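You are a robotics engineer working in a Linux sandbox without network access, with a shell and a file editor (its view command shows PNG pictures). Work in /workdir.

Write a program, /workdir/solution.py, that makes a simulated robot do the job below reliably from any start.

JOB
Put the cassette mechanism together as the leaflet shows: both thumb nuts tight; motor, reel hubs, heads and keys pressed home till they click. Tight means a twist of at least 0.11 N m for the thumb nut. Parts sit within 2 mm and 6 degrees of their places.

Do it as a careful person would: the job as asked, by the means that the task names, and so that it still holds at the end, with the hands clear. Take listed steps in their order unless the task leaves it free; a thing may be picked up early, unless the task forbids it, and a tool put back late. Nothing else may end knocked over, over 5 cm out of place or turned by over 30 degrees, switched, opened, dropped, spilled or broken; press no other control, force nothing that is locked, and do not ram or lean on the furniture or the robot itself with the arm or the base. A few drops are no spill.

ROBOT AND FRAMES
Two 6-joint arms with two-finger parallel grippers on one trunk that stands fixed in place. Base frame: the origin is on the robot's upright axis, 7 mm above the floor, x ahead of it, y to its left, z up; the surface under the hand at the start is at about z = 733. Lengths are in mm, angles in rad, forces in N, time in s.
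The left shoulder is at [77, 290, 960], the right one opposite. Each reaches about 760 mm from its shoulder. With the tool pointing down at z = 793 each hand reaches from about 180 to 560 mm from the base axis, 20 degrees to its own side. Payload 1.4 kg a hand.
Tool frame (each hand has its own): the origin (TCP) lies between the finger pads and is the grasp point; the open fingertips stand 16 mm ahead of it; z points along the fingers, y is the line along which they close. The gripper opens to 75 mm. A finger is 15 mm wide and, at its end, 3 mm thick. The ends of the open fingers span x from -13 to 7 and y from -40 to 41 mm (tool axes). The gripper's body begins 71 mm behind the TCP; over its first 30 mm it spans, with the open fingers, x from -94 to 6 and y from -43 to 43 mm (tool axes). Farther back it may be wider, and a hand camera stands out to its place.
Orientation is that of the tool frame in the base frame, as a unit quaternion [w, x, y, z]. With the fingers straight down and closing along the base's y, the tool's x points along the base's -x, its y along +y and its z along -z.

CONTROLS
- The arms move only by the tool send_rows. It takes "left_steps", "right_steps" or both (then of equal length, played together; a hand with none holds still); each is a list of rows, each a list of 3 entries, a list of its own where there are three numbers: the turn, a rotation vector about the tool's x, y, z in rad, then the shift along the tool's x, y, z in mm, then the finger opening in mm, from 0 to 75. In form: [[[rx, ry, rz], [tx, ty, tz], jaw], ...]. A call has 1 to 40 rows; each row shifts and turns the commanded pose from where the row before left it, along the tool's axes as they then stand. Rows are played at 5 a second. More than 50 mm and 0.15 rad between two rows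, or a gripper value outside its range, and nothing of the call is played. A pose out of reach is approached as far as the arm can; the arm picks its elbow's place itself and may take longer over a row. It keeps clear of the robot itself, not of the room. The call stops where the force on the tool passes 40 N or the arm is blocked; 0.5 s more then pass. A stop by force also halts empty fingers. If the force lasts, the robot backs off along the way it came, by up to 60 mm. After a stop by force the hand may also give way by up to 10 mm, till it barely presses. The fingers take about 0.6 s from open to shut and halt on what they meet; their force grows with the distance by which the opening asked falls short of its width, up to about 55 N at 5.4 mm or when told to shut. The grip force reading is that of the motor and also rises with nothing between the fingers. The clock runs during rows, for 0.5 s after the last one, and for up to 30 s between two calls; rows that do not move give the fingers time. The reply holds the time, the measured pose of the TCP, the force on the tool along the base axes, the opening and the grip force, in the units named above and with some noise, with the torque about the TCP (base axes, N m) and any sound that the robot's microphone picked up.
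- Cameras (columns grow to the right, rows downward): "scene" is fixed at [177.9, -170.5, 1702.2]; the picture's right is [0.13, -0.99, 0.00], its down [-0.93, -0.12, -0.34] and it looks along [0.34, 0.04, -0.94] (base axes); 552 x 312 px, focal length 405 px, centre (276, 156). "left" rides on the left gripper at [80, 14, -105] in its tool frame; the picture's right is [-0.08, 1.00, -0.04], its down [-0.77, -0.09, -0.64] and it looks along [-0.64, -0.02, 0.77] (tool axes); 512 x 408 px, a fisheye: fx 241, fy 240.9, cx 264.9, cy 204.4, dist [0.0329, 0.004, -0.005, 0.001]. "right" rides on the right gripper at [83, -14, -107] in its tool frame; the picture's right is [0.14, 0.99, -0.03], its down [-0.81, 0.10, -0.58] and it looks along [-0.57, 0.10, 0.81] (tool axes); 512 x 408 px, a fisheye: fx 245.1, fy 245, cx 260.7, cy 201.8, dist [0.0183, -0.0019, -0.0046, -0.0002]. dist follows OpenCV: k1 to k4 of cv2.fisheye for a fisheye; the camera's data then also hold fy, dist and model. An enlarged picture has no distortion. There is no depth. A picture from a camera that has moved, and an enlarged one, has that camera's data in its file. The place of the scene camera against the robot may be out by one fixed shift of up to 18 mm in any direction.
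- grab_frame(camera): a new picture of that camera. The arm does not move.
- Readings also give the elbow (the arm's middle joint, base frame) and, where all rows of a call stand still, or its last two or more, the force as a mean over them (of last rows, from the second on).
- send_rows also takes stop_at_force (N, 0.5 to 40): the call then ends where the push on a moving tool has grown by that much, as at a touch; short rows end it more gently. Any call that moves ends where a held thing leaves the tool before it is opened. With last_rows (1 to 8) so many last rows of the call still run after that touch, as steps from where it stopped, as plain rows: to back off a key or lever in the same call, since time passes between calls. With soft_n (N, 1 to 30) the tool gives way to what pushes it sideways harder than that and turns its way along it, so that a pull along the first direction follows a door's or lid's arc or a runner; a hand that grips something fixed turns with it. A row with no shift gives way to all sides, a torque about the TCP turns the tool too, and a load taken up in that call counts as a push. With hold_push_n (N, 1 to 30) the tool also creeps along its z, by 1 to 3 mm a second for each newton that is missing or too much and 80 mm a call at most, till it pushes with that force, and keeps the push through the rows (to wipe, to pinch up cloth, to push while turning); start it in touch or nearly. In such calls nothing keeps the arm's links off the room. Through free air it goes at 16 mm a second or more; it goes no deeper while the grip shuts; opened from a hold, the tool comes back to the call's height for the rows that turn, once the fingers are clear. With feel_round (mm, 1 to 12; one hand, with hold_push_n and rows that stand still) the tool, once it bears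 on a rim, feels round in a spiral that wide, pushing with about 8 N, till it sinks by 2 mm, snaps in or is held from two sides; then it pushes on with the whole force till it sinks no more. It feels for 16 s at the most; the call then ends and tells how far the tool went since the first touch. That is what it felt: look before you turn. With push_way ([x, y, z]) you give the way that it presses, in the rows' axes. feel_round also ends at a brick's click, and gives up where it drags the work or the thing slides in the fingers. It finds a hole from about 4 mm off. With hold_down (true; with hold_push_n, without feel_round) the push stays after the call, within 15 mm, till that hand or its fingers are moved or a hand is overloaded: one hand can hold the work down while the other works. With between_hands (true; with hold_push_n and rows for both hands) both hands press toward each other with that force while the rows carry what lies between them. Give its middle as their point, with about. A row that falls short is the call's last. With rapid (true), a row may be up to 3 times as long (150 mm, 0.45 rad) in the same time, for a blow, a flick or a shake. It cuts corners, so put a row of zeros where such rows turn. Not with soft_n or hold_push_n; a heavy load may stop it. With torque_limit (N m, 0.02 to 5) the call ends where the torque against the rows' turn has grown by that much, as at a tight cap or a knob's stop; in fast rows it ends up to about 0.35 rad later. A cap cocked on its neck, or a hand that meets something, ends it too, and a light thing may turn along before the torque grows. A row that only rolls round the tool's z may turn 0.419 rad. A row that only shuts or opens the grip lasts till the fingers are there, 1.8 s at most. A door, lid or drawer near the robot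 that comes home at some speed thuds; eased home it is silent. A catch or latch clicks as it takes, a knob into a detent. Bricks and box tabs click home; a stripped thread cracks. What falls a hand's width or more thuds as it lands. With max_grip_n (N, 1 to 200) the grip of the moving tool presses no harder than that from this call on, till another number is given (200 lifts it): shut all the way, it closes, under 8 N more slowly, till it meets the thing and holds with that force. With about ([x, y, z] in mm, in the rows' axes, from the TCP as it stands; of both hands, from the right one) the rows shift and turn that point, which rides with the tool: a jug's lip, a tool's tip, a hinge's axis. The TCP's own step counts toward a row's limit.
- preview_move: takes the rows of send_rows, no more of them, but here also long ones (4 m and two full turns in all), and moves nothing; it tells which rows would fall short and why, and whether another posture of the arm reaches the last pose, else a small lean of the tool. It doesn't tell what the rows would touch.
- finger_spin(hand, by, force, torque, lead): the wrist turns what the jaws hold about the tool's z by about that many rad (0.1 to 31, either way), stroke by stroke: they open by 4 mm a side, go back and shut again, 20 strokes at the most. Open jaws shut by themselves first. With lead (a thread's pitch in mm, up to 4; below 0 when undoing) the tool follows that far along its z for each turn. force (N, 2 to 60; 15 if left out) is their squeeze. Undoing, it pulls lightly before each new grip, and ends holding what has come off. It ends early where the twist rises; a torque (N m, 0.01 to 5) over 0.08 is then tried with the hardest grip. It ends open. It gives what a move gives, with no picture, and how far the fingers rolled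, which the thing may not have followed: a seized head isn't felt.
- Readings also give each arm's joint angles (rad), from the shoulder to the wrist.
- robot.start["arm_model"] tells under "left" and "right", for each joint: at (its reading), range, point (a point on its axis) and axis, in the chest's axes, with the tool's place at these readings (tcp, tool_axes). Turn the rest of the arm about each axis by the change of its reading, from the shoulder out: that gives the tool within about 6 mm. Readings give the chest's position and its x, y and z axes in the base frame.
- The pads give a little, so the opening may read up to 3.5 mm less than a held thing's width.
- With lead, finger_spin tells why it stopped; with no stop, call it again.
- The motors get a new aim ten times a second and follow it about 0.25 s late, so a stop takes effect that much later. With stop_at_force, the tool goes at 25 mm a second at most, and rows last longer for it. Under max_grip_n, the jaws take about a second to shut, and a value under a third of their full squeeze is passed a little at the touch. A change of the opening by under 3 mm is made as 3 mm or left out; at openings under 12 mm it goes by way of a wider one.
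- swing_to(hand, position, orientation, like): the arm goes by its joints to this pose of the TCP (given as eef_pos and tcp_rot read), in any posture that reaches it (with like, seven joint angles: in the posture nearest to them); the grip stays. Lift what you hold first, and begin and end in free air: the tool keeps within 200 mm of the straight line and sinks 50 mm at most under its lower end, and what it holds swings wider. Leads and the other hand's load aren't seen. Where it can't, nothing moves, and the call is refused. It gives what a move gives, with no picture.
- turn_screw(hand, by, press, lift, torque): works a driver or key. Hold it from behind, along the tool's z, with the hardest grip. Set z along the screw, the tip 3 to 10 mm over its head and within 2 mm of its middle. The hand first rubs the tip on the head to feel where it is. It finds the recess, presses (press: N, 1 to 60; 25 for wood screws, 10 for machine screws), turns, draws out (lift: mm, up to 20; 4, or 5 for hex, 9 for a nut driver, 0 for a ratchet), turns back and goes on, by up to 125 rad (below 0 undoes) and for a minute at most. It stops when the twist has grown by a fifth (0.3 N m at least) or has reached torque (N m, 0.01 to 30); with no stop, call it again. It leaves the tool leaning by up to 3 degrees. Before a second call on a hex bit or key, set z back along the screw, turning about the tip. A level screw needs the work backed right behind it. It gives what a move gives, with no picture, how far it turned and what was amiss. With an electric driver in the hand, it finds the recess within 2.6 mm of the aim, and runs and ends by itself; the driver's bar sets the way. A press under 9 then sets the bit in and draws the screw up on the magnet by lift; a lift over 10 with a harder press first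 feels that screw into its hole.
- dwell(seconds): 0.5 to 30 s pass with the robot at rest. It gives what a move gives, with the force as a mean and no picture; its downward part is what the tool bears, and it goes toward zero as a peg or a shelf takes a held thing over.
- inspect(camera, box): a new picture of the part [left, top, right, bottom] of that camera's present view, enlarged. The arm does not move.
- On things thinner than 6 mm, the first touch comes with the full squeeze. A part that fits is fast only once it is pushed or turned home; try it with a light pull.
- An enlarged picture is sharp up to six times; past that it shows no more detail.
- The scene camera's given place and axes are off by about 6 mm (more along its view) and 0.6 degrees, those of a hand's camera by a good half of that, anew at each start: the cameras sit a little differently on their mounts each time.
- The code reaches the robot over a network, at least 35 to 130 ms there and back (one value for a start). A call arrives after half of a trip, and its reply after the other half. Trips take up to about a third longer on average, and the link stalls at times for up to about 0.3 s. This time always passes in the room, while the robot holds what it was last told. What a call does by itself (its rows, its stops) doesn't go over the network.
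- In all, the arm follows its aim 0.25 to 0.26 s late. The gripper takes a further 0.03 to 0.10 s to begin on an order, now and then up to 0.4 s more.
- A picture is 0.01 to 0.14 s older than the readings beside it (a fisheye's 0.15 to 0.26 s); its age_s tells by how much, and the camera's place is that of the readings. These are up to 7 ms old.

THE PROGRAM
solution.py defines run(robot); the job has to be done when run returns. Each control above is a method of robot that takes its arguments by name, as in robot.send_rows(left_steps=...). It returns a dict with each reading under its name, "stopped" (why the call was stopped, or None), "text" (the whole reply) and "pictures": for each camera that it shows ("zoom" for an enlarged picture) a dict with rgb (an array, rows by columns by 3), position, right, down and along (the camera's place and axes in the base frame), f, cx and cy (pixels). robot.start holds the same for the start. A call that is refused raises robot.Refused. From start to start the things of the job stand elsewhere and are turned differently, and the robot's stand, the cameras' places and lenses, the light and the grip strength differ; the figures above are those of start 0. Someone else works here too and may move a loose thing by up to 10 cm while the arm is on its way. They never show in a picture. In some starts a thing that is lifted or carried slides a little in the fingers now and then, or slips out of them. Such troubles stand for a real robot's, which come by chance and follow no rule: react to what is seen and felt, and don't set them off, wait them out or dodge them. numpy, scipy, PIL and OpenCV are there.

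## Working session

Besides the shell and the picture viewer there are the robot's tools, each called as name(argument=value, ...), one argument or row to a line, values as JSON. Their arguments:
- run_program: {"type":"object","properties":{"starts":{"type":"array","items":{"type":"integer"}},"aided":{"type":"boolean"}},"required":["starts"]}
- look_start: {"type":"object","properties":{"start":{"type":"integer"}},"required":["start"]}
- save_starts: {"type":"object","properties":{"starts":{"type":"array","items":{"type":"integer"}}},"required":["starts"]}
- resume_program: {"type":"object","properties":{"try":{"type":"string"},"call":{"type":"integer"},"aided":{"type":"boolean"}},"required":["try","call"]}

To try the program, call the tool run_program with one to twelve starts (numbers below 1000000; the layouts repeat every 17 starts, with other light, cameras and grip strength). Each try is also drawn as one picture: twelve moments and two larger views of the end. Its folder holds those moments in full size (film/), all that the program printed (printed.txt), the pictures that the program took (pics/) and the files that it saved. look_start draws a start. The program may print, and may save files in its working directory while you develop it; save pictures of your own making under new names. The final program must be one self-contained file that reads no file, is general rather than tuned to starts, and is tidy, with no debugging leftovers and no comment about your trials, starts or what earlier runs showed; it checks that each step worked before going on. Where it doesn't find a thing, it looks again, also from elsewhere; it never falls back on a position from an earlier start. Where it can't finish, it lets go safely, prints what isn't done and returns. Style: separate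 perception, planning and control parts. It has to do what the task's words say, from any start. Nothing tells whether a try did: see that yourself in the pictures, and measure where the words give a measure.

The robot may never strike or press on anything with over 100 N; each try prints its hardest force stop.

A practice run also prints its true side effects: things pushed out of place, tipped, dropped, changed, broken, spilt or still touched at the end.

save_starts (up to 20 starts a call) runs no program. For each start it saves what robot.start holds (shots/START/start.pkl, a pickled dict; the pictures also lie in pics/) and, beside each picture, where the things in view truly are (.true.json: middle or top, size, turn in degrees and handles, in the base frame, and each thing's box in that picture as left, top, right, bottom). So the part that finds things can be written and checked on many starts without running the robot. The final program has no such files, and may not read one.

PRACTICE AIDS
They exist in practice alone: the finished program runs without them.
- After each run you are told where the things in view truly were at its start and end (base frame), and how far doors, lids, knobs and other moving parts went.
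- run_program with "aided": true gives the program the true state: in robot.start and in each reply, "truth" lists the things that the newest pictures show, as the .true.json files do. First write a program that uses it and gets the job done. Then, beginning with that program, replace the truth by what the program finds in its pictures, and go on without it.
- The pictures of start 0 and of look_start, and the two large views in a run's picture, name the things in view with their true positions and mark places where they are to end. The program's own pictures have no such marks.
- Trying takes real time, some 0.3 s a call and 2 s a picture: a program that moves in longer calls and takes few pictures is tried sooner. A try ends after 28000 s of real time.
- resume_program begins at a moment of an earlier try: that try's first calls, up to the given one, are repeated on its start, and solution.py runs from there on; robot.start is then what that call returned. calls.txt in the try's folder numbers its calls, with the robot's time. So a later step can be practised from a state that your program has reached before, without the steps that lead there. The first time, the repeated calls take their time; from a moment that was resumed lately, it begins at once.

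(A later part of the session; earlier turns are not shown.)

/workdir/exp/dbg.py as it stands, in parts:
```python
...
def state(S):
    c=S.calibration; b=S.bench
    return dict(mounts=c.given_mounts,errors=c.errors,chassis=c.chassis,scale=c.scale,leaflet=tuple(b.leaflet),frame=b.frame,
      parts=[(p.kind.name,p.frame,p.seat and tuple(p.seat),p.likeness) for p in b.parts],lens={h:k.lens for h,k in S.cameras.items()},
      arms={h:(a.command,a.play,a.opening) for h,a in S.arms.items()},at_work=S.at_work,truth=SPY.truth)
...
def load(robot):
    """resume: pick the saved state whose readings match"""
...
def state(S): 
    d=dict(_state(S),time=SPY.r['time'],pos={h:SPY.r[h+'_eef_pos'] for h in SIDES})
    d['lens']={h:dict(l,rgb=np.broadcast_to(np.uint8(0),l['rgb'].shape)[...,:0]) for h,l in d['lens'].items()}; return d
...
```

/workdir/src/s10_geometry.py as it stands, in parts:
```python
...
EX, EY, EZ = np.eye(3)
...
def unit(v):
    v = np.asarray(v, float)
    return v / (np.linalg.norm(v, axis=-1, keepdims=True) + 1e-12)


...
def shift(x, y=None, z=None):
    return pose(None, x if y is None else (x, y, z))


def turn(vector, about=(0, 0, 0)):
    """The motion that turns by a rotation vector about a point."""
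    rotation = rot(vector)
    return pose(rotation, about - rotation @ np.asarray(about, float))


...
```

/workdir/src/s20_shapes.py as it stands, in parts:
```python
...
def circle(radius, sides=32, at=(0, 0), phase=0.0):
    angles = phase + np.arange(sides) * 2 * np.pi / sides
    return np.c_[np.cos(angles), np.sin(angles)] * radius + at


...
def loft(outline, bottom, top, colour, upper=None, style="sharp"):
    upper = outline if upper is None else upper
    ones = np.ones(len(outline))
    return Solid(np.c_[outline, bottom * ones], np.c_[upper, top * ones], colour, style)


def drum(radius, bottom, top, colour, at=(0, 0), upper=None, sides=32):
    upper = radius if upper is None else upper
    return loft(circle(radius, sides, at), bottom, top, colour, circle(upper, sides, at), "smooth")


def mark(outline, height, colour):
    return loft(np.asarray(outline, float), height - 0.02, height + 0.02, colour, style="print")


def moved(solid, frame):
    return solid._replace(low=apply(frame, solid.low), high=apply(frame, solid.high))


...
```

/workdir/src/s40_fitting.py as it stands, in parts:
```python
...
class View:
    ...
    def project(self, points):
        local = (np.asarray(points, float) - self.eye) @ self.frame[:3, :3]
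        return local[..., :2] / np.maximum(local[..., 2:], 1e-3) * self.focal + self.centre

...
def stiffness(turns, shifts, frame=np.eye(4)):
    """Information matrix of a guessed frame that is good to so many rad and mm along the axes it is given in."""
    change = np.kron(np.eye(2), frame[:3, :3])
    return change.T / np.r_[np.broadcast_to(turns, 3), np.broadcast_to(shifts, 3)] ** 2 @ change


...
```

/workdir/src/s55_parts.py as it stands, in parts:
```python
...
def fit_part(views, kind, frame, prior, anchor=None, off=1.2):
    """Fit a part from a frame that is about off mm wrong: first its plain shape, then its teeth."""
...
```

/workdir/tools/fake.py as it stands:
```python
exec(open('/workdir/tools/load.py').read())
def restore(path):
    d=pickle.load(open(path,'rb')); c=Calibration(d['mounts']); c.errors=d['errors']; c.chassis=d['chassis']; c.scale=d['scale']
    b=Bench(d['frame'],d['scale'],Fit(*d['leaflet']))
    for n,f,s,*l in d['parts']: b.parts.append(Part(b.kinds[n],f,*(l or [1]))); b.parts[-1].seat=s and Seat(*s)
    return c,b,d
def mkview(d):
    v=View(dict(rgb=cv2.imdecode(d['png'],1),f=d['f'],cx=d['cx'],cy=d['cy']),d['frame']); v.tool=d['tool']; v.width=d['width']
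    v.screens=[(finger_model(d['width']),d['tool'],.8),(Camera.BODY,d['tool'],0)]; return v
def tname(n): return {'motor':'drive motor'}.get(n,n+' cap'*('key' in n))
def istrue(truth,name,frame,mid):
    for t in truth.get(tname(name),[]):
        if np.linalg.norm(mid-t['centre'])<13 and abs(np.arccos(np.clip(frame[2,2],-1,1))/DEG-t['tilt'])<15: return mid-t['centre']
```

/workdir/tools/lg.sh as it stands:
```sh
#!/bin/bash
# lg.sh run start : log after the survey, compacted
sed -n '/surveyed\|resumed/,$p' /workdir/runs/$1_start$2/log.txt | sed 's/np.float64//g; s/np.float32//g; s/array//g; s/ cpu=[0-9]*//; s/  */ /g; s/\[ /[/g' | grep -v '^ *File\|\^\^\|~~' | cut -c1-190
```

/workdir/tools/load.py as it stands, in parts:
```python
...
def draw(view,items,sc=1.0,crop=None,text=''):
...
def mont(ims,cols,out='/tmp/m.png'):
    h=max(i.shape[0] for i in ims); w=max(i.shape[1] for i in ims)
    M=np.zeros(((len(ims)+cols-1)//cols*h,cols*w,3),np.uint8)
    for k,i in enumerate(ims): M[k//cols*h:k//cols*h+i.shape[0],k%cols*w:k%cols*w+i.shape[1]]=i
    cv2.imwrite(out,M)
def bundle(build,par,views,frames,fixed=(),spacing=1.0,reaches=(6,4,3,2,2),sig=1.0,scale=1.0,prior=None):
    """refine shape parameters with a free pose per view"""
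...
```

run_program(
  starts=[4,12,8],
  aided=true,
)

```text
start 4: the program ran to its end; ended at 318 s after 178 calls; force stops 0; side effects: cd work is still touched; picture: runs/019_start4/film.png
truly, at the start (base frame, mm): flywheel middle [455.0, 347.0, 746.0], turned -111.0 degrees; idler gear middle [528.0, 337.0, 737.0], turned 86.0 degrees; cam gear middle [496.0, 148.0, 746.0], turned -112.0 degrees; reel gear middle [537.0, 28.0, 746.0], turned 172.0 degrees; reel gear middle [344.0, 332.0, 746.0], turned 49.0 degrees; deck plate middle [303.0, 221.0, 754.0], turned 86.0 degrees; pinch roller middle [340.0, -228.0, 745.0], turned -15.0 degrees; drive motor middle [237.0, 112.0, 749.0], turned -72.0 degrees; thumb nut middle [390.0, 126.0, 745.0], turned 115.0 degrees; reel hub middle [531.0, -220.0, 747.0], turned 93.0 degrees; thumb nut middle [337.0, -98.0, 745.0], turned -107.0 degrees; reel hub middle [467.0, -259.0, 747.0], turned 68.0 degrees; play head middle [601.0, -189.0, 736.0], turned -134.0 degrees; erase head middle [322.0, 43.0, 744.0], turned -167.0 degrees; record key cap middle [490.0, -177.0, 746.0], turned 133.0 degrees; wind key cap middle [334.0, -160.0, 746.0], turned 166.0 degrees
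truly, at the end (base frame, mm): flywheel middle [455.0, 347.0, 746.0], turned -111.0 degrees; idler gear middle [527.0, 337.0, 737.0], turned 85.0 degrees; cam gear middle [496.0, 148.0, 746.0], turned -112.0 degrees; reel gear middle [463.0, 39.0, 754.0], turned 163.0 degrees; reel gear middle [468.0, -3.0, 754.0], turned 75.0 degrees; deck plate middle [303.0, 221.0, 754.0], turned 86.0 degrees; pinch roller middle [340.0, -228.0, 745.0], turned -15.0 degrees; drive motor middle [237.0, 112.0, 749.0], turned -72.0 degrees; thumb nut middle [390.0, 126.0, 745.0], turned 115.0 degrees; reel hub middle [531.0, -220.0, 747.0], turned 93.0 degrees; thumb nut middle [337.0, -98.0, 745.0], turned -107.0 degrees; reel hub middle [467.0, -259.0, 747.0], turned 68.0 degrees; play head middle [601.0, -189.0, 736.0], turned -134.0 degrees; erase head middle [322.0, 43.0, 744.0], turned 176.0 degrees; record key cap middle [490.0, -177.0, 746.0], turned 133.0 degrees; wind key cap middle [334.0, -160.0, 746.0], turned 166.0 degrees

start 12: the program ran to its end; ended at 338 s after 196 calls; force stops 0; side effects: none; picture: runs/019_start12/film.png
truly, at the start (base frame, mm): flywheel middle [263.0, -13.0, 758.0], turned 39.0 degrees; idler gear middle [280.0, -84.0, 758.0], turned -42.0 degrees; cam gear middle [524.0, 163.0, 758.0], turned -130.0 degrees; reel gear middle [522.0, 102.0, 758.0], turned -143.0 degrees; reel gear middle [438.0, 227.0, 749.0], turned -44.0 degrees; deck plate middle [324.0, 87.0, 765.0], turned 85.0 degrees; drive motor middle [261.0, -208.0, 765.0], turned 81.0 degrees; thumb nut middle [489.0, -3.0, 757.0], turned 175.0 degrees; reel hub middle [460.0, -320.0, 758.0], turned -19.0 degrees; thumb nut middle [473.0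, -508.0, 749.0], turned 65.0 degrees; reel hub middle [513.0, -401.0, 750.0], turned -56.0 degrees; play head middle [253.0, -493.0, 749.0], turned -167.0 degrees; erase head middle [290.0, -489.0, 748.0], turned -168.0 degrees; record key cap middle [308.0, -161.0, 758.0], turned 66.0 degrees; wind key cap middle [499.0, -322.0, 758.0], turned 161.0 degrees; play key cap middle [285.0, -277.0, 758.0], turned 156.0 degrees
truly, at the end (base frame, mm): flywheel middle [263.0, -13.0, 758.0], turned 39.0 degrees; idler gear middle [427.0, -167.0, 765.0], turned -127.0 degrees; cam gear middle [489.0, 107.0, 758.0], turned -126.0 degrees; reel gear middle [442.0, -103.0, 765.0], turned 177.0 degrees; reel gear middle [438.0, -143.0, 765.0], turned -29.0 degrees; deck plate middle [324.0, 87.0, 765.0], turned 85.0 degrees; pinch roller middle [533.0, -239.0, 748.0], turned -125.0 degrees; drive motor middle [261.0, -208.0, 765.0], turned 81.0 degrees; thumb nut middle [489.0, -3.0, 757.0], turned 175.0 degrees; reel hub middle [460.0, -320.0, 758.0], turned -19.0 degrees; thumb nut middle [473.0, -508.0, 749.0], turned 65.0 degrees; play head middle [253.0, -493.0, 749.0], turned -167.0 degrees; erase head middle [290.0, -489.0, 748.0], turned -168.0 degrees; record key cap middle [308.0, -161.0, 758.0], turned 66.0 degrees; wind key cap middle [499.0, -322.0, 758.0], turned 161.0 degrees; play key cap middle [285.0, -277.0, 758.0], turned 156.0 degrees

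start 8: the program ran to its end; ended at 571 s after 353 calls; force stops 0; side effects: the hand isn't clear of cd plate; picture: runs/019_start8/film.png
truly, at the start (base frame, mm): flywheel middle [611.0, -2.0, 755.0], turned -129.0 degrees; idler gear middle [416.0, -450.0, 755.0], turned 130.0 degrees; cam gear middle [600.0, 210.0, 755.0], turned -63.0 degrees; reel gear middle [477.0, 38.0, 755.0], turned -78.0 degrees; reel gear middle [607.0, 139.0, 755.0], turned 150.0 degrees; deck plate middle [424.0, 136.0, 763.0], turned -101.0 degrees; pinch roller middle [338.0, -154.0, 754.0], turned -111.0 degrees; drive motor middle [358.0, 189.0, 758.0], turned 48.0 degrees; thumb nut middle [523.0, 57.0, 754.0], turned 96.0 degrees; reel hub middle [393.0, -105.0, 756.0], turned -71.0 degrees; thumb nut middle [418.0, 12.0, 754.0], turned 107.0 degrees; reel hub middle [480.0, -486.0, 747.0], turned 101.0 degrees; play head middle [563.0, -316.0, 754.0], turned 157.0 degrees; erase head middle [401.0, -273.0, 753.0], turned -160.0 degrees; record key cap middle [502.0, -390.0, 755.0], turned -177.0 degrees; wind key cap middle [494.0, -324.0, 755.0], turned -88.0 degrees
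truly, at the end (base frame, mm): flywheel middle [478.0, -173.0, 763.0], turned -66.0 degrees; idler gear middle [504.0, -146.0, 763.0], turned -57.0 degrees; cam gear middle [506.0, -55.0, 763.0], turned -73.0 degrees; reel gear middle [518.0, -122.0, 763.0], turned -115.0 degrees; reel gear middle [527.0, -80.0, 763.0], turned 121.0 degrees; deck plate middle [424.0, 136.0, 763.0], turned -101.0 degrees; pinch roller middle [338.0, -154.0, 754.0], turned -111.0 degrees; drive motor middle [524.0, -195.0, 771.0], turned -41.0 degrees; thumb nut middle [523.0, 57.0, 754.0], turned 96.0 degrees; reel hub middle [393.0, -104.0, 756.0], turned -71.0 degrees; thumb nut middle [418.0, 12.0, 754.0], turned 107.0 degrees; reel hub middle [480.0, -486.0, 747.0], turned 101.0 degrees; play head middle [563.0, -316.0, 754.0], turned 157.0 degrees; erase head middle [401.0, -273.0, 753.0], turned -160.0 degrees; record key cap middle [502.0, -390.0, 755.0], turned -177.0 degrees; wind key cap middle [494.0, -324.0, 755.0], turned -88.0 degrees
```

```bash
cd /workdir; tools/lg.sh 019 4
```

```text
#107 t=202 surveyed; missing Counter()
#108 t=209 PLAN reel gear [536.49 29.37 742.58] ('left', (10.9), (20.9), 'cost', (2.8), 'tilt', 20, None)
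#110 t=216 descend [15] err [1.2 0.1 1.28] F [0.8 -1.3 1. ]
#111 t=216 lying 0.75 moved(tool) [1.04 -0.64 1.31] turn [0.07 0.11 -0.03] w 20.7
#112 t=220 descend [18.] err [0.32 -0.08 0.16] F [-0.8 0.3 0.1]
#113 t=220 lying 0.74 moved(tool) [0.39 -0.03 0.74] turn [0.04 -0.01 -0.01] w 20.7
#114 t=223 descend [18.] err [-0.27 0.19 -0.02] F [-1.3 1. 1.2]
#115 t=223 lying 0.74 moved(tool) [-0.21 -0.19 -0.24] turn [-0.04 0.11 0.02] w 20.7
#116 t=224 fingers 0 -> 9.0 moved [0.79 0.11 -0.32]
#120 t=231 descend [15] err [0.47 1.15 -1.62] F [-0.4 0.9 0.8]
#122 t=231 seat 0.69 ch [-0.1 0. 0.2] OFF [0.64 -1.42 32.35] [-0. -0.2 0.3]
#123 t=234 descend [10 7] err [2.36 -1.39 1.08] F [0.2 1.2 5.3]
#125 t=234 seat 0.67 ch [0.1 -0.1 -0.5] OFF [-2.94 -0.58 28.48] [-0.4 -0.6 -0. ]
#126 t=238 descend [10 7] err [-1.39 0.99 -7.44] F [-1.6 1.8 1. ]
#128 t=238 seat 0.66 ch [-0. 0. 0.2] OFF [1.84 0.22 19.52] [-0. -0.3 0. ]
#131 t=240 seat 0.65 ch [-0.1 -0.3 0.7] OFF [1.49 0.02 1.7 ] [0.1 -0.2 -0.2]
#134 t=242 seat 0.66 ch [-0.2 0.2 -0.2] OFF [1.57 0.05 1.75] [0.1 -0.2 -0.2]
#136 t=245 fingers 15.4 -> 15.0 moved [-0.6 0.09 -0.18]
#139 t=250 spot [341. 333. 751.] reel gear 0.77 up [-0.01 0.01 1. ] (([-0.95, 1.42, 4.93]), 0)
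#139 t=250 PLAN reel gear [343.01 333.45 744.5 ] ('left', (10.9), (20.9), 'cost', (2.5), 'tilt', 0, None)
#141 t=256 descend [15] err [0.76 2.21 -0.02] F [0.1 0. 0.2]
#142 t=256 lying 0.73 moved(tool) [0.66 -0.39 2.11] turn [0.07 -0.32 -0. ] w 21.3
#143 t=259 descend [17.] err [-0.42 0.3 0.15] F [0.3 -0.2 0.3]
#144 t=259 lying 0.7 moved(tool) [0.04 -0.38 0.81] turn [0.03 -0.1 -0. ] w 21.3
#145 t=262 descend [17.] err [0.32 0.39 0.17] F [-0.1 0.9 0.7]
#146 t=262 lying 0.69 moved(tool) [-0.18 0.11 -0.07] turn [0.02 -0.01 -0. ] w 21.3
#147 t=264 fingers 0 -> 9.3 moved [0.4 -0.09 -0.2 ]
#151 t=271 descend [15] err [0.64 -1.79 4.52] F [0.7 0.5 0.7]
#153 t=271 seat 0.79 ch [0. 0.4 -0.1] OFF [0.58 2.03 38.59] [-0.7 0.7 0. ]
#154 t=274 descend [10 7] err [-1.16 -0.6 -6.89] F [-2.9 2.6 0.3]
#156 t=274 seat 0.8 ch [-0.2 0.2 -0. ] OFF [1.42 -0.23 20.09] [0.1 0.4 0. ]
#159 t=278 seat 0.81 ch [-0.1 -0.4 -0.1] OFF [1.45 0.24 2.18] [0.1 0.2 0.1]
#162 t=279 seat 0.82 ch [0. -0.1 0.4] OFF [1.45 0.25 2.19] [0.1 0.2 0.1]
#164 t=282 fingers 15.4 -> 15.3 moved [-0.01 -0.29 -0.02]
#165 t=284 PLAN idler gear [522.17 337.14 736.55] ('left', (10.9), (20.9), 'cost', (2.2), 'tilt', 1, None)
#167 t=292 descend [15] err [0.14 0.9 -0.99] F [-1.8 1. 0.4]
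#168 t=292 lying 0.81 moved(tool) [1.44 6.54 1.84] turn [-0.17 -0.06 0. ] w 21.3
#169 t=295 descend [18.] err [0.81 0.16 2. ] F [0.1 0.3 1.7]
#170 t=298 descend [18.] err [0.12 0.34 1.8 ] F [0.5 0. 2.3]
#171 t=301 descend [18.] err [-0.47 0.15 2.02] F [0.3 -0.1 2.1]
#172 t=304 descend [18.] err [-0.38 -0.23 2.01] F [-2.2 -1.1 2.4]
#173 t=308 descend [18.] err [-0.17 -0.03 2.11] F [2. 0.1 3.2]
#174 t=311 descend [18.] err [-0.88 0.26 1.91] F [-1.1 0. 3.3]
#175 t=311 lying 0.76 moved(tool) [-0.31 -0.4 0.7 ] turn [-0.06 -0.02 -0. ] w 21.3
#176 t=314 descend [18.] err [0.71 0.53 2.2 ] F [-0.9 -1. 4.8]
#177 t=314 lying 0.79 moved(tool) [0.04 -0.26 0.55] turn [-0.06 0.01 0. ] w 21.3
#178 t=318 descend [18.] err [-0.8 0.3 2.66] F [-0.5 -0.5 5.7]
#178 t=318 Traceback (most recent call last):
 try: A.fit(seat)
 handling.take()
 raise Setback(f"the fingers didn't get round the {part.kind.name}")
<run_path>.Setback: the fingers didn't get round the idler gear
```

```bash
cd /workdir && tools/lg.sh 019 8 | grep -v 'descend \[15\]' | sed -n '/PLAN idler/,$p'; echo; tools/lg.sh 019 12 | sed -n '/PLAN idler/,$p'
```

```text
#149 t=284 PLAN idler gear [414.41 -451.01 756.08] ('right', (10.9), (20.9), 'cost', (2.0), 'tilt', 1, None)
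#152 t=293 lying 0.84 moved(tool) [1.78 2.68 0.9 ] turn [0.4 0.11 0. ] w 20.5
#153 t=296 descend [18.] err [-0.38 0.13 1.48] F [-1. -0.2 1. ]
#154 t=300 descend [18.] err [-0.18 0.92 -0.07] F [0.4 -0.1 0.7]
#155 t=300 lying 0.76 moved(tool) [0.03 0.22 0.57] turn [0.08 -0.1 -0. ] w 20.5
#156 t=303 descend [18.] err [0.09 -0.02 0.28] F [-0.7 -0.6 1. ]
#157 t=303 lying 0.76 moved(tool) [-0.8 -0.31 0.29] turn [0.04 -0. 0. ] w 20.5
#158 t=304 fingers 0 -> 9.7 moved [-0.01 0.1 -0.66]
#160 t=306 held 0.76 moved(tool) [-0.35 -0.11 0.61] turn [-0.11 0.81 0. ] w 9.7
#164 t=315 seat 0.68 ch [-1. -0.4 -0.6] OFF [-0.6 0.05 21.74] [0.2 0.5 -0.3]
#165 t=318 descend [10 7] err [0.06 -2.03 -8.71] F [-0.7 -0.4 0.7]
#166 t=318 held 0.66 moved(tool) [0.23 0.07 -0.3 ] turn [-0.44 -0.06 0.01] w 9.7
#167 t=318 seat 0.66 ch [-0. 0.1 -0.1] OFF [2.17 0.26 5.21] [-0.2 -0.5 0. ]
#170 t=320 seat 0.67 ch [0.3 -0.4 -0.1] OFF [1.8 0.28 3.23] [-0.6 0.2 -0. ]
#173 t=322 seat 0.67 ch [0.3 0.6 0.5] OFF [1.81 0.26 3.21] [-0.7 0.2 -0. ]
#175 t=325 fingers 15.4 -> 15.7 moved [-1.06 -0.32 -1.36]
#176 t=327 PLAN cam gear [599.81 211.12 754.13] ('left', (10.9), (20.9), 'cost', (3.2), 'tilt', 30, None)
#180 t=338 lying 0.84 moved(tool) [1.23 -1.38 2.51] turn [-0.02 -0.23 0.01] w 21.3
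#181 t=341 descend [18.] err [0.44 -0.29 0.38] F [0.2 0. 0.4]
#182 t=341 lying 0.78 moved(tool) [1.11 -0.38 0.03] turn [0.15 0.18 -0.09] w 21.3
#183 t=344 descend [18.] err [1.06 -0.83 0.07] F [1.3 -0.4 2.5]
#184 t=344 lying 0.79 moved(tool) [0.47 0.54 0.36] turn [-0.04 -0.03 0.02] w 21.3
#185 t=348 descend [18.] err [-0.3 0.08 -0.41] F [-1. 0.3 1. ]
#186 t=348 lying 0.8 moved(tool) [-0.12 0.83 -0.57] turn [0.05 0.11 -0.03] w 21.3
#187 t=351 descend [18.] err [0.4 -0.26 0.72] F [0.7 0.5 0.5]
#188 t=351 lying 0.79 moved(tool) [-0.31 -0.61 -0.07] turn [-0.09 -0.07 0.05] w 21.3
#189 t=353 fingers 0 -> 9.5 moved [-0.78 -0.29 -0.9 ]
#191 t=354 held 0.74 moved(tool) [0.04 0.11 -0.08] turn [0.31 -0.21 -0.18] w 9.5
#195 t=360 seat 0.67 ch [0.7 0.8 0.4] OFF [-0.23 2.88 18.61] [-0.4 0.6 -0.2]
#196 t=364 descend [10 7] err [-0.56 -0.02 0.13] F [-0.8 1.2 2.9]
#198 t=364 seat 0.65 ch [-0.8 -1.2 -0.7] OFF [0.43 -1.09 14.37] [0.1 -0.1 -0. ]
#199 t=367 descend [10 7] err [-0.5 1.04 -0.32] F [-0.5 1.4 3.5]
#201 t=367 seat 0.65 ch [0.1 0.1 0.1] OFF [1.16 -0.2 13.01] [0.1 0.3 0.2]
#202 t=371 descend [10 7] err [1.35 1.38 0.08] F [-3.2 2.6 6.7]
#204 t=371 seat 0.65 ch [1. 1.2 -0.6] OFF [0.15 -0.52 14.2 ] [-0.1 -0.4 0.2]
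#205 t=374 descend [10 7] err [-1.15 0.16 0.22] F [-2.2 1.1 3.2]
#207 t=374 seat 0.65 ch [-0.6 -0.8 0.5] OFF [0.96 -0.28 13.22] [0.1 0.2 0.2]
#208 t=378 descend [10 7] err [-0.28 -0.39 0.5 ] F [-1.4 0.9 3. ]
#210 t=378 seat 0.65 ch [-0.2 -0.9 -0.1] OFF [0.32 -0.48 14.09] [0.2 0.1 0.1]
#211 t=382 descend [10 7] err [1.25 -2.23 1.23] F [0. 0.8 3. ]
#213 t=382 seat 0.65 ch [-0. -0.1 0.1] OFF [-2.46 0.42 14.59] [0.2 -0.2 0.1]
#214 t=385 descend [10 7] err [-0.43 0.52 0.7 ] F [-0.6 0.7 2.9]
#216 t=385 seat 0.65 ch [0.4 1. 0.4] OFF [0.37 0.92 13.85] [0.2 -0.3 -0. ]
#217 t=389 descend [10 7] err [0.97 -2.29 0.83] F [-0.4 0.6 3.1]
#219 t=389 seat 0.66 ch [-0.2 -0.3 -0.1] OFF [-2.51 0.32 14.54] [0.1 -0.5 0.2]
#220 t=392 descend [10 7] err [-1.85 0.56 -1.33] F [-1.4 2.7 4.1]
#222 t=392 seat 0.66 ch [-0.3 -0.4 -0.3] OFF [1.53 0.31 12.43] [0.3 -0.5 0.2]
#223 t=396 descend [10 7] err [-0.28 0.42 0.19] F [-0.1 0.8 1.4]
#225 t=396 seat 0.65 ch [0.2 0.2 -0.1] OFF [0.55 0. 13.83] [0.3 -0.4 0.2]
#226 t=399 descend [10 7] err [-0.07 0.1 0.8 ] F [0.2 0.7 2.3]
#228 t=399 seat 0.64 ch [0.1 0.1 0.3] OFF [0.14 -0.11 14.05] [0.2 -0.3 0.3]
#229 t=403 descend [10 7] err [-1.32 0.95 -6.2 ] F [-2.5 1.9 1.5]
#231 t=403 seat 0.66 ch [0.1 -0.2 0.3] OFF [1.98 0.17 7.05] [0.6 0.2 0.2]
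#234 t=405 seat 0.64 ch [0.1 0.1 -0.3] OFF [1.88 0.13 1.27] [0.4 -0.1 0.3]
#237 t=406 seat 0.64 ch [-0.8 -0.7 -0.1] OFF [2.09 0.17 1.28] [0.4 -0.1 0.3]
#239 t=409 fingers 15.4 -> 15.4 moved [-1.69 0.63 -0.73]
#240 t=411 PLAN motor [364.62 188.37 742.4 ] ('right', (29.8), (39.8), 'cost', (1.9), 'tilt', 22, None)
#244 t=425 lying 0.81 moved(tool) [-1.1 1.97 -0.56] turn [-0.33 0.07 0.12] w 39.7
#245 t=429 descend [31.] err [1.67 1.45 1.49] F [0.7 0.6 0. ]
#246 t=433 descend [31.] err [0.88 2.05 1.88] F [0.2 -1.2 0.3]
#247 t=437 descend [31.] err [0.41 0.53 0.86] F [0.5 0. 0.5]
#248 t=437 lying 0.79 moved(tool) [0.04 -1.42 0.14] turn [0.62 0.49 -0.23] w 39.7
#249 t=439 fingers 0 -> 28.1 moved [0.21 0.78 -0.19]
#251 t=441 held 0.77 moved(tool) [-1.69 0.27 0.69] turn [-0.41 -0.64 0.15] w 28.1
#254 t=448 held 0.81 moved(tool) [0.51 -0.07 -0.46] turn [-0.11 0.24 0.04] w 28.1
#255 t=448 seat 0.63 ch [-0.1 0.3 1.6] OFF [2.45 0.43 11.61] [-0. 0.1 0.3]
#256 t=451 descend [10 7] err [1.09 -0.14 -4.86] F [0.7 0.4 0.6]
#257 t=451 held 0.93 moved(tool) [0.36 0.03 -0.48] turn [-0.03 0.13 0.01] w 28.1
#258 t=451 seat 0.59 ch [0.3 0.3 -0.2] OFF [-0.31 -0.05 2.63] [-0.4 0.2 0.2]
#258 t=451 push 6 tool [521.56 -195. 785.89] F [0.7 0.4 0.6]
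#259 t=452 push 10 tool [521.14 -195.76 783.96] F [3.8 0.6 5.3]
#260 t=453 push 14 tool [520.3 -195.45 782.16] F [-1.3 0.8 9.3]
#261 t=454 push 18 tool [519.95 -195.51 781.1 ] F [1.8 0.2 13.6]
 #262 REPLY None ['heard: snap']
#262 t=455 push 22 tool [518.43 -195.39 778.9 ] F [-1.6 0.1 17.1]
#263 t=456 push 26 tool [516.41 -195.4 776.77] F [-0.1 0.4 20.1]
#264 t=457 push 30 tool [515.74 -197.06 775.59] F [5.9 2.3 22.8]
#265 t=458 push 34 tool [513.71 -196.69 769.73] F [1.2 0.4 26.9]
#269 t=461 seat 0.63 ch [-0.3 0.6 -0.6] OFF [0.62 0.63 1.64] [0.2 0. -0.2]
#272 t=462 seat 0.61 ch [0.2 0.1 -0.4] OFF [0.63 0.67 1.64] [0.3 0. -0.2]
#274 t=465 fingers 34.3 -> 34.0 moved [-0.4 -0.35 -0.18]
#275 t=467 PLAN flywheel [611.71 -2.22 749.81] ('right', (10.9), (20.9), 'cost', (6.7), 'tilt', 40, None)
#278 t=472 lying 0.78 moved(tool) [1.55 0.31 1.57] turn [0.29 0.37 -0.24] w 21.1
#279 t=475 descend [16.] err [0.93 0.2 1.09] F [-0.1 0.4 0.2]
#280 t=478 descend [16.] err [-0.79 1.37 1.46] F [-1.4 -1.4 1.8]
#281 t=481 descend [16.] err [-0.43 -1.42 0.09] F [-1.2 -0.1 0.9]
#282 t=481 lying 0.8 moved(tool) [-0.3 0.09 -0.13] turn [-0.01 -0.02 0.01] w 21.1
#283 t=482 fingers 0 -> 9.7 moved [1.12 0.91 0.09]
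#289 t=490 seat 0.71 ch [1.6 -1.1 0.1] OFF [5.68 -2.67 15.28] [0.7 0.6 -0.1]
#290 t=494 descend [10 7] err [-0.14 0.38 -2.52] F [-1.2 -1.8 2.9]
#292 t=494 seat 0.71 ch [0.3 0.4 -0.3] OFF [0. 0.15 11.34] [-0.2 -0.1 -0.1]
#293 t=497 descend [10 7] err [0.07 0.18 -2.1 ] F [-2.8 -2.1 4.5]
#295 t=497 seat 0.72 ch [-0. -0.1 -0.3] OFF [-0.26 -0.12 11.73] [-0.1 -0.1 -0. ]
#296 t=501 descend [10 7] err [0.24 0.13 -1.93] F [-4.9 -1.5 5. ]
#298 t=501 seat 0.72 ch [-0.2 -0.1 -0. ] OFF [-0.33 -0.02 11.58] [0.3 0.3 -0.1]
#299 t=504 descend [10 7] err [-0.03 -0.03 -2.16] F [-1.7 -1.4 4.3]
#301 t=504 seat 0.72 ch [-0. -0.1 0. ] OFF [0.02 -0.07 11.33] [-0.1 0. -0.2]
#302 t=508 descend [10 7] err [-0.08 0.34 -2.17] F [-2.9 -1.9 4.8]
#304 t=508 seat 0.72 ch [0.3 0.1 -0.1] OFF [-0.04 -0.11 11.43] [-0.1 0.1 0. ]
#305 t=511 descend [10 7] err [0.07 -0.16 -2.05] F [-2.2 -1.5 5.5]
#307 t=511 seat 0.71 ch [-0.1 -0.2 0. ] OFF [-0.01 -0.07 11.41] [-0.1 0. 0.1]
#308 t=514 descend [10 7] err [0.23 0.07 -1.83] F [-3.7 -0.3 4.3]
#310 t=514 seat 0.71 ch [-0.1 -0.2 -0. ] OFF [-0.27 -0.12 11.71] [0.2 0. 0.1]
#311 t=518 descend [10 7] err [0.03 0.09 -2.15] F [-1.2 -1.6 4.7]
#313 t=518 seat 0.7 ch [0.4 0.2 0.1] OFF [0.13 0.1 11.33] [0.2 -0.1 -0. ]
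#314 t=521 descend [10 7] err [-0.2 0.17 -2.06] F [-2.4 -2. 4.1]
#316 t=521 seat 0.7 ch [0. 0.4 -0.1] OFF [-0.15 -0.14 11.63] [0.5 -0.4 0. ]
#317 t=525 descend [10 7] err [0.43 -0.17 -2.1 ] F [-2.2 -1.4 5.6]
#319 t=525 seat 0.7 ch [0.3 -0.1 0.1] OFF [0.08 0.12 11.32] [0.7 -0.2 0.1]
#320 t=528 descend [10 7] err [0.19 0.11 -1.99] F [-1.6 -2.5 5.1]
#322 t=528 seat 0.7 ch [0.1 0. -0.1] OFF [-0.11 -0. 11.6 ] [0.3 0.2 0. ]
#323 t=532 descend [10 7] err [0.45 -0.09 -5.38] F [3.2 -1.2 1.4]
#325 t=532 seat 0.69 ch [0.3 -0.1 0.5] OFF [0.11 0.09 7.61] [0.4 0.2 -0.1]
#328 t=534 seat 0.69 ch [-0.2 -0. -0.7] OFF [-0.01 -0.01 0.43] [0.4 -0.1 -0.1]
#331 t=535 seat 0.69 ch [-0.3 -0.3 0.6] OFF [-0.05 -0.01 0.42] [0.4 -0.1 -0.1]
#333 t=538 fingers 15.4 -> 15.9 moved [0.1 -0.1 0.1]
#334 t=540 PLAN deck plate [428.45 130.84 758.06] ('right', (4.8), (14.8), 'cost', (3.1), 'tilt', 29, None)
#337 t=546 lying 0.7 moved(tool) [-0.22 1.8 1.64] turn [-0.38 -0.48 -0.08] w 15.9
#338 t=549 descend [16.] err [-0.01 -0.56 0.37] F [1.4 1.3 1.4]
#339 t=549 lying 0.63 moved(tool) [-2.41 -1.08 2.1 ] turn [-0.32 0.58 -0.07] w 15.9
#340 t=552 descend [16.] err [0.55 0.64 0.58] F [0.2 0.8 0.6]
#341 t=552 lying 0.69 moved(tool) [2.82 0.56 -2.18] turn [0.71 -0.59 0.05] w 15.9
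#342 t=555 descend [16.] err [-0.28 0.66 1.36] F [-0.4 0.8 0.4]
#343 t=555 lying 0.64 moved(tool) [-2.85 0.01 2.67] turn [-0.72 0.75 0.02] w 15.9
#344 t=558 descend [16.] err [0.58 0.55 0.22] F [-0.2 -0.5 0.1]
#345 t=558 lying 0.68 moved(tool) [2.78 -0.16 -2.59] turn [0.77 -0.8 -0.01] w 15.9
#346 t=561 descend [16.] err [-0.81 -0.22 -0.41] F [-0.5 -0.7 -0.1]
#347 t=561 lying 0.63 moved(tool) [-2.54 -0.08 2.33] turn [-0.83 0.68 0.01] w 15.9
#348 t=564 descend [16.] err [1.72 -0.68 0.42] F [-1.2 -0.7 0.9]
#349 t=564 lying 0.68 moved(tool) [2.77 0.02 -2.53] turn [0.77 -0.68 -0.02] w 15.9
#350 t=568 descend [16.] err [0.04 0.09 -0.63] F [0. -0.1 0.1]
#351 t=568 lying 0.64 moved(tool) [-2.92 0.04 2.5 ] turn [-0.71 0.75 0.08] w 15.9
#352 t=571 descend [16.] err [0.5 0.33 -0.6 ] F [0.4 1.2 0.9]
#353 t=571 lying 0.68 moved(tool) [2.44 0.89 -2.22] turn [0.74 -0.75 -0. ] w 15.9
#353 t=571 Traceback (most recent call last):
 try: A.fit(seat)
 handling.take()
 raise Setback(f"the fingers didn't get round the {part.kind.name}")
<run_path>.Setback: the fingers didn't get round the deck plate


#161 t=276 PLAN idler gear [282.31 -85.88 755.85] ('right', (10.2), (20.2), 'cost', (2.0), 'tilt', 0, None)
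#164 t=288 descend [15] err [-0.79 1.27 -0.8 ] F [-0.3 0.6 0.5]
#165 t=288 lying 0.82 moved(tool) [1.12 2.48 0.76] turn [0.06 -0.42 -0. ] w 20.5
#166 t=292 descend [18.] err [0.58 0.45 -1.28] F [0.5 1. 0.1]
#167 t=295 descend [18.] err [0.5 0.08 -1.08] F [0.4 -0.6 -0.3]
#168 t=295 lying 0.72 moved(tool) [-0.33 0.44 1.3 ] turn [-0.01 -0.09 0. ] w 20.5
#169 t=297 fingers 0 -> 8.5 moved [-0.2 -0.21 -0.13]
#171 t=298 held 0.85 moved(tool) [0.05 -0.18 -0.17] turn [0.48 0.68 -0. ] w 8.5
#173 t=305 descend [15] err [0.49 -0.8 2.67] F [0.2 0.1 -0.3]
#175 t=305 seat 0.84 ch [-0.7 1.4 0.3] OFF [-0.19 2.21 21.97] [0.9 0.4 -0.1]
#176 t=308 descend [10 7] err [1.05 1.19 1.18] F [-2.2 -0.6 4.8]
#178 t=308 seat 0.84 ch [1.4 -0. -1.3] OFF [0.57 -2.73 15.27] [-0.2 -0.1 0.1]
#179 t=312 descend [10 7] err [-1.7 -0.02 -7.37] F [0.3 0.7 0.7]
#181 t=312 seat 0.82 ch [0.4 -0.1 1.7] OFF [1.85 0.2 3.34] [-0.2 0.6 0.1]
#184 t=314 seat 0.82 ch [-0.1 -0. -0.7] OFF [1.65 0.09 1.94] [-0.1 0.7 0.1]
#187 t=316 seat 0.83 ch [0.5 -1.3 0.1] OFF [1.79 0.1 2.07] [-0.1 1.2 0. ]
#189 t=319 fingers 14.7 -> 14.5 moved [-0.59 -0.75 0.47]
#192 t=324 spot [522. 162. 761.] cam gear 0.8 up [-0. 0.01 1. ] (([-1.04, -2.67, 1.91]), 0)
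#192 t=324 PLAN cam gear [522.94 160.37 753.9 ] ('left', (10.2), (20.2), 'cost', (2.5), 'tilt', 0, None)
#195 t=338 descend [15] err [-1.63 0.17 2.4 ] F [-0.7 0.1 0.2]
#196 t=338 lying 0.06 moved(tool) [14.52 -6.93 1.48] turn [-1.21 -1.24 -0. ] w 20.3
#196 t=338 Traceback (most recent call last):
 try: A.fit(seat)
 handling.take()
 self._see_lying()
 raise Setback(f"the {self.part.kind.name} isn't where it was")
<run_path>.Setback: the cam gear isn't where it was
```

```bash
cd /workdir && cat > /tmp/g1.py <<'EOF'
exec(open('/workdir/tools/fake.py').read())
ims=[]
for name,cnt,L in (('reel gear',34,[(4,133,1.57),(4,161,1.45)]),('idler gear',18,[(8,172,1.81),(12,186,1.79)]),('cam gear',28,[(8,236,2.0)])):
    V=[];F=[];S=[]
    for st_,n,lat in L:
        c,b,d=restore(f'runs/019_start{st_}/state.pkl'); D=pickle.load(open(f'runs/019_start{st_}/dump/{n:04d}_refind_held.pkl','rb')); v=mkview(D['view']); k=b.kinds[name]
        T=fit_part([v],k,D['got'],stiffness(.1,10)).frame; ray=unit(T[:3,3]-v.eye); ims.append(draw(v,[(k.model,T)],1.3,(v.project(T[:3,3]+4*EZ),400)))
        T=shift(ray*lat/np.hypot(*ray[:2]))@T; V.append(v);F.append(T);S.append(b.scale)
    def build(root,tip,h,br,bh,hr,w0,w1):
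        tooth=loft(np.array([[tip,-w0],[tip,w0],[root-.3,w1],[root-.3,-w1]]),0,h,'white')
        return [drum(root,0,h,'white',sides=2*cnt)]+[moved(tooth,turn(2*np.pi*k/cnt*EZ)) for k in range(cnt)]+[drum(br,h,bh,'white'),mark(circle(hr,24),bh,'hole')]
    p,F2=bundle(build,dict(root=cnt/2*1.018-.1,tip=cnt/2*1.018+.8,h=3.5,br=5.5,bh=13,hr=2.15,w0=.47,w1=.95),V,F,spacing=.3,scale=S,prior=stiffness(.1,.005),reaches=(4,3,3,2,2))
for n in (339,341):
    c,b,d=restore(f'runs/019_start8/state.pkl'); D=pickle.load(open(f'runs/019_start8/dump/{n:04d}_refind_lying.pkl','rb')); v=mkview(D['view']); ims.append(draw(v,[(b.kinds['deck plate'].model,D['got'])],.9))
mont(ims[::2][:3]+ims[5:],3)
EOF
python3 /tmp/g1.py
```

```text
root=17.16, tip=18.06, h=3.49, br=5.52, bh=13.19, hr=2.24, w0=0.51, w1=1.06
root=9.07, tip=9.97, h=3.66, br=5.52, bh=13.41(±0.10), hr=2.21, w0=0.51, w1=0.95
root=14.10, tip=15.03, h=3.53, br=5.51, bh=13.20, hr=2.20, w0=0.50, w1=1.01
```

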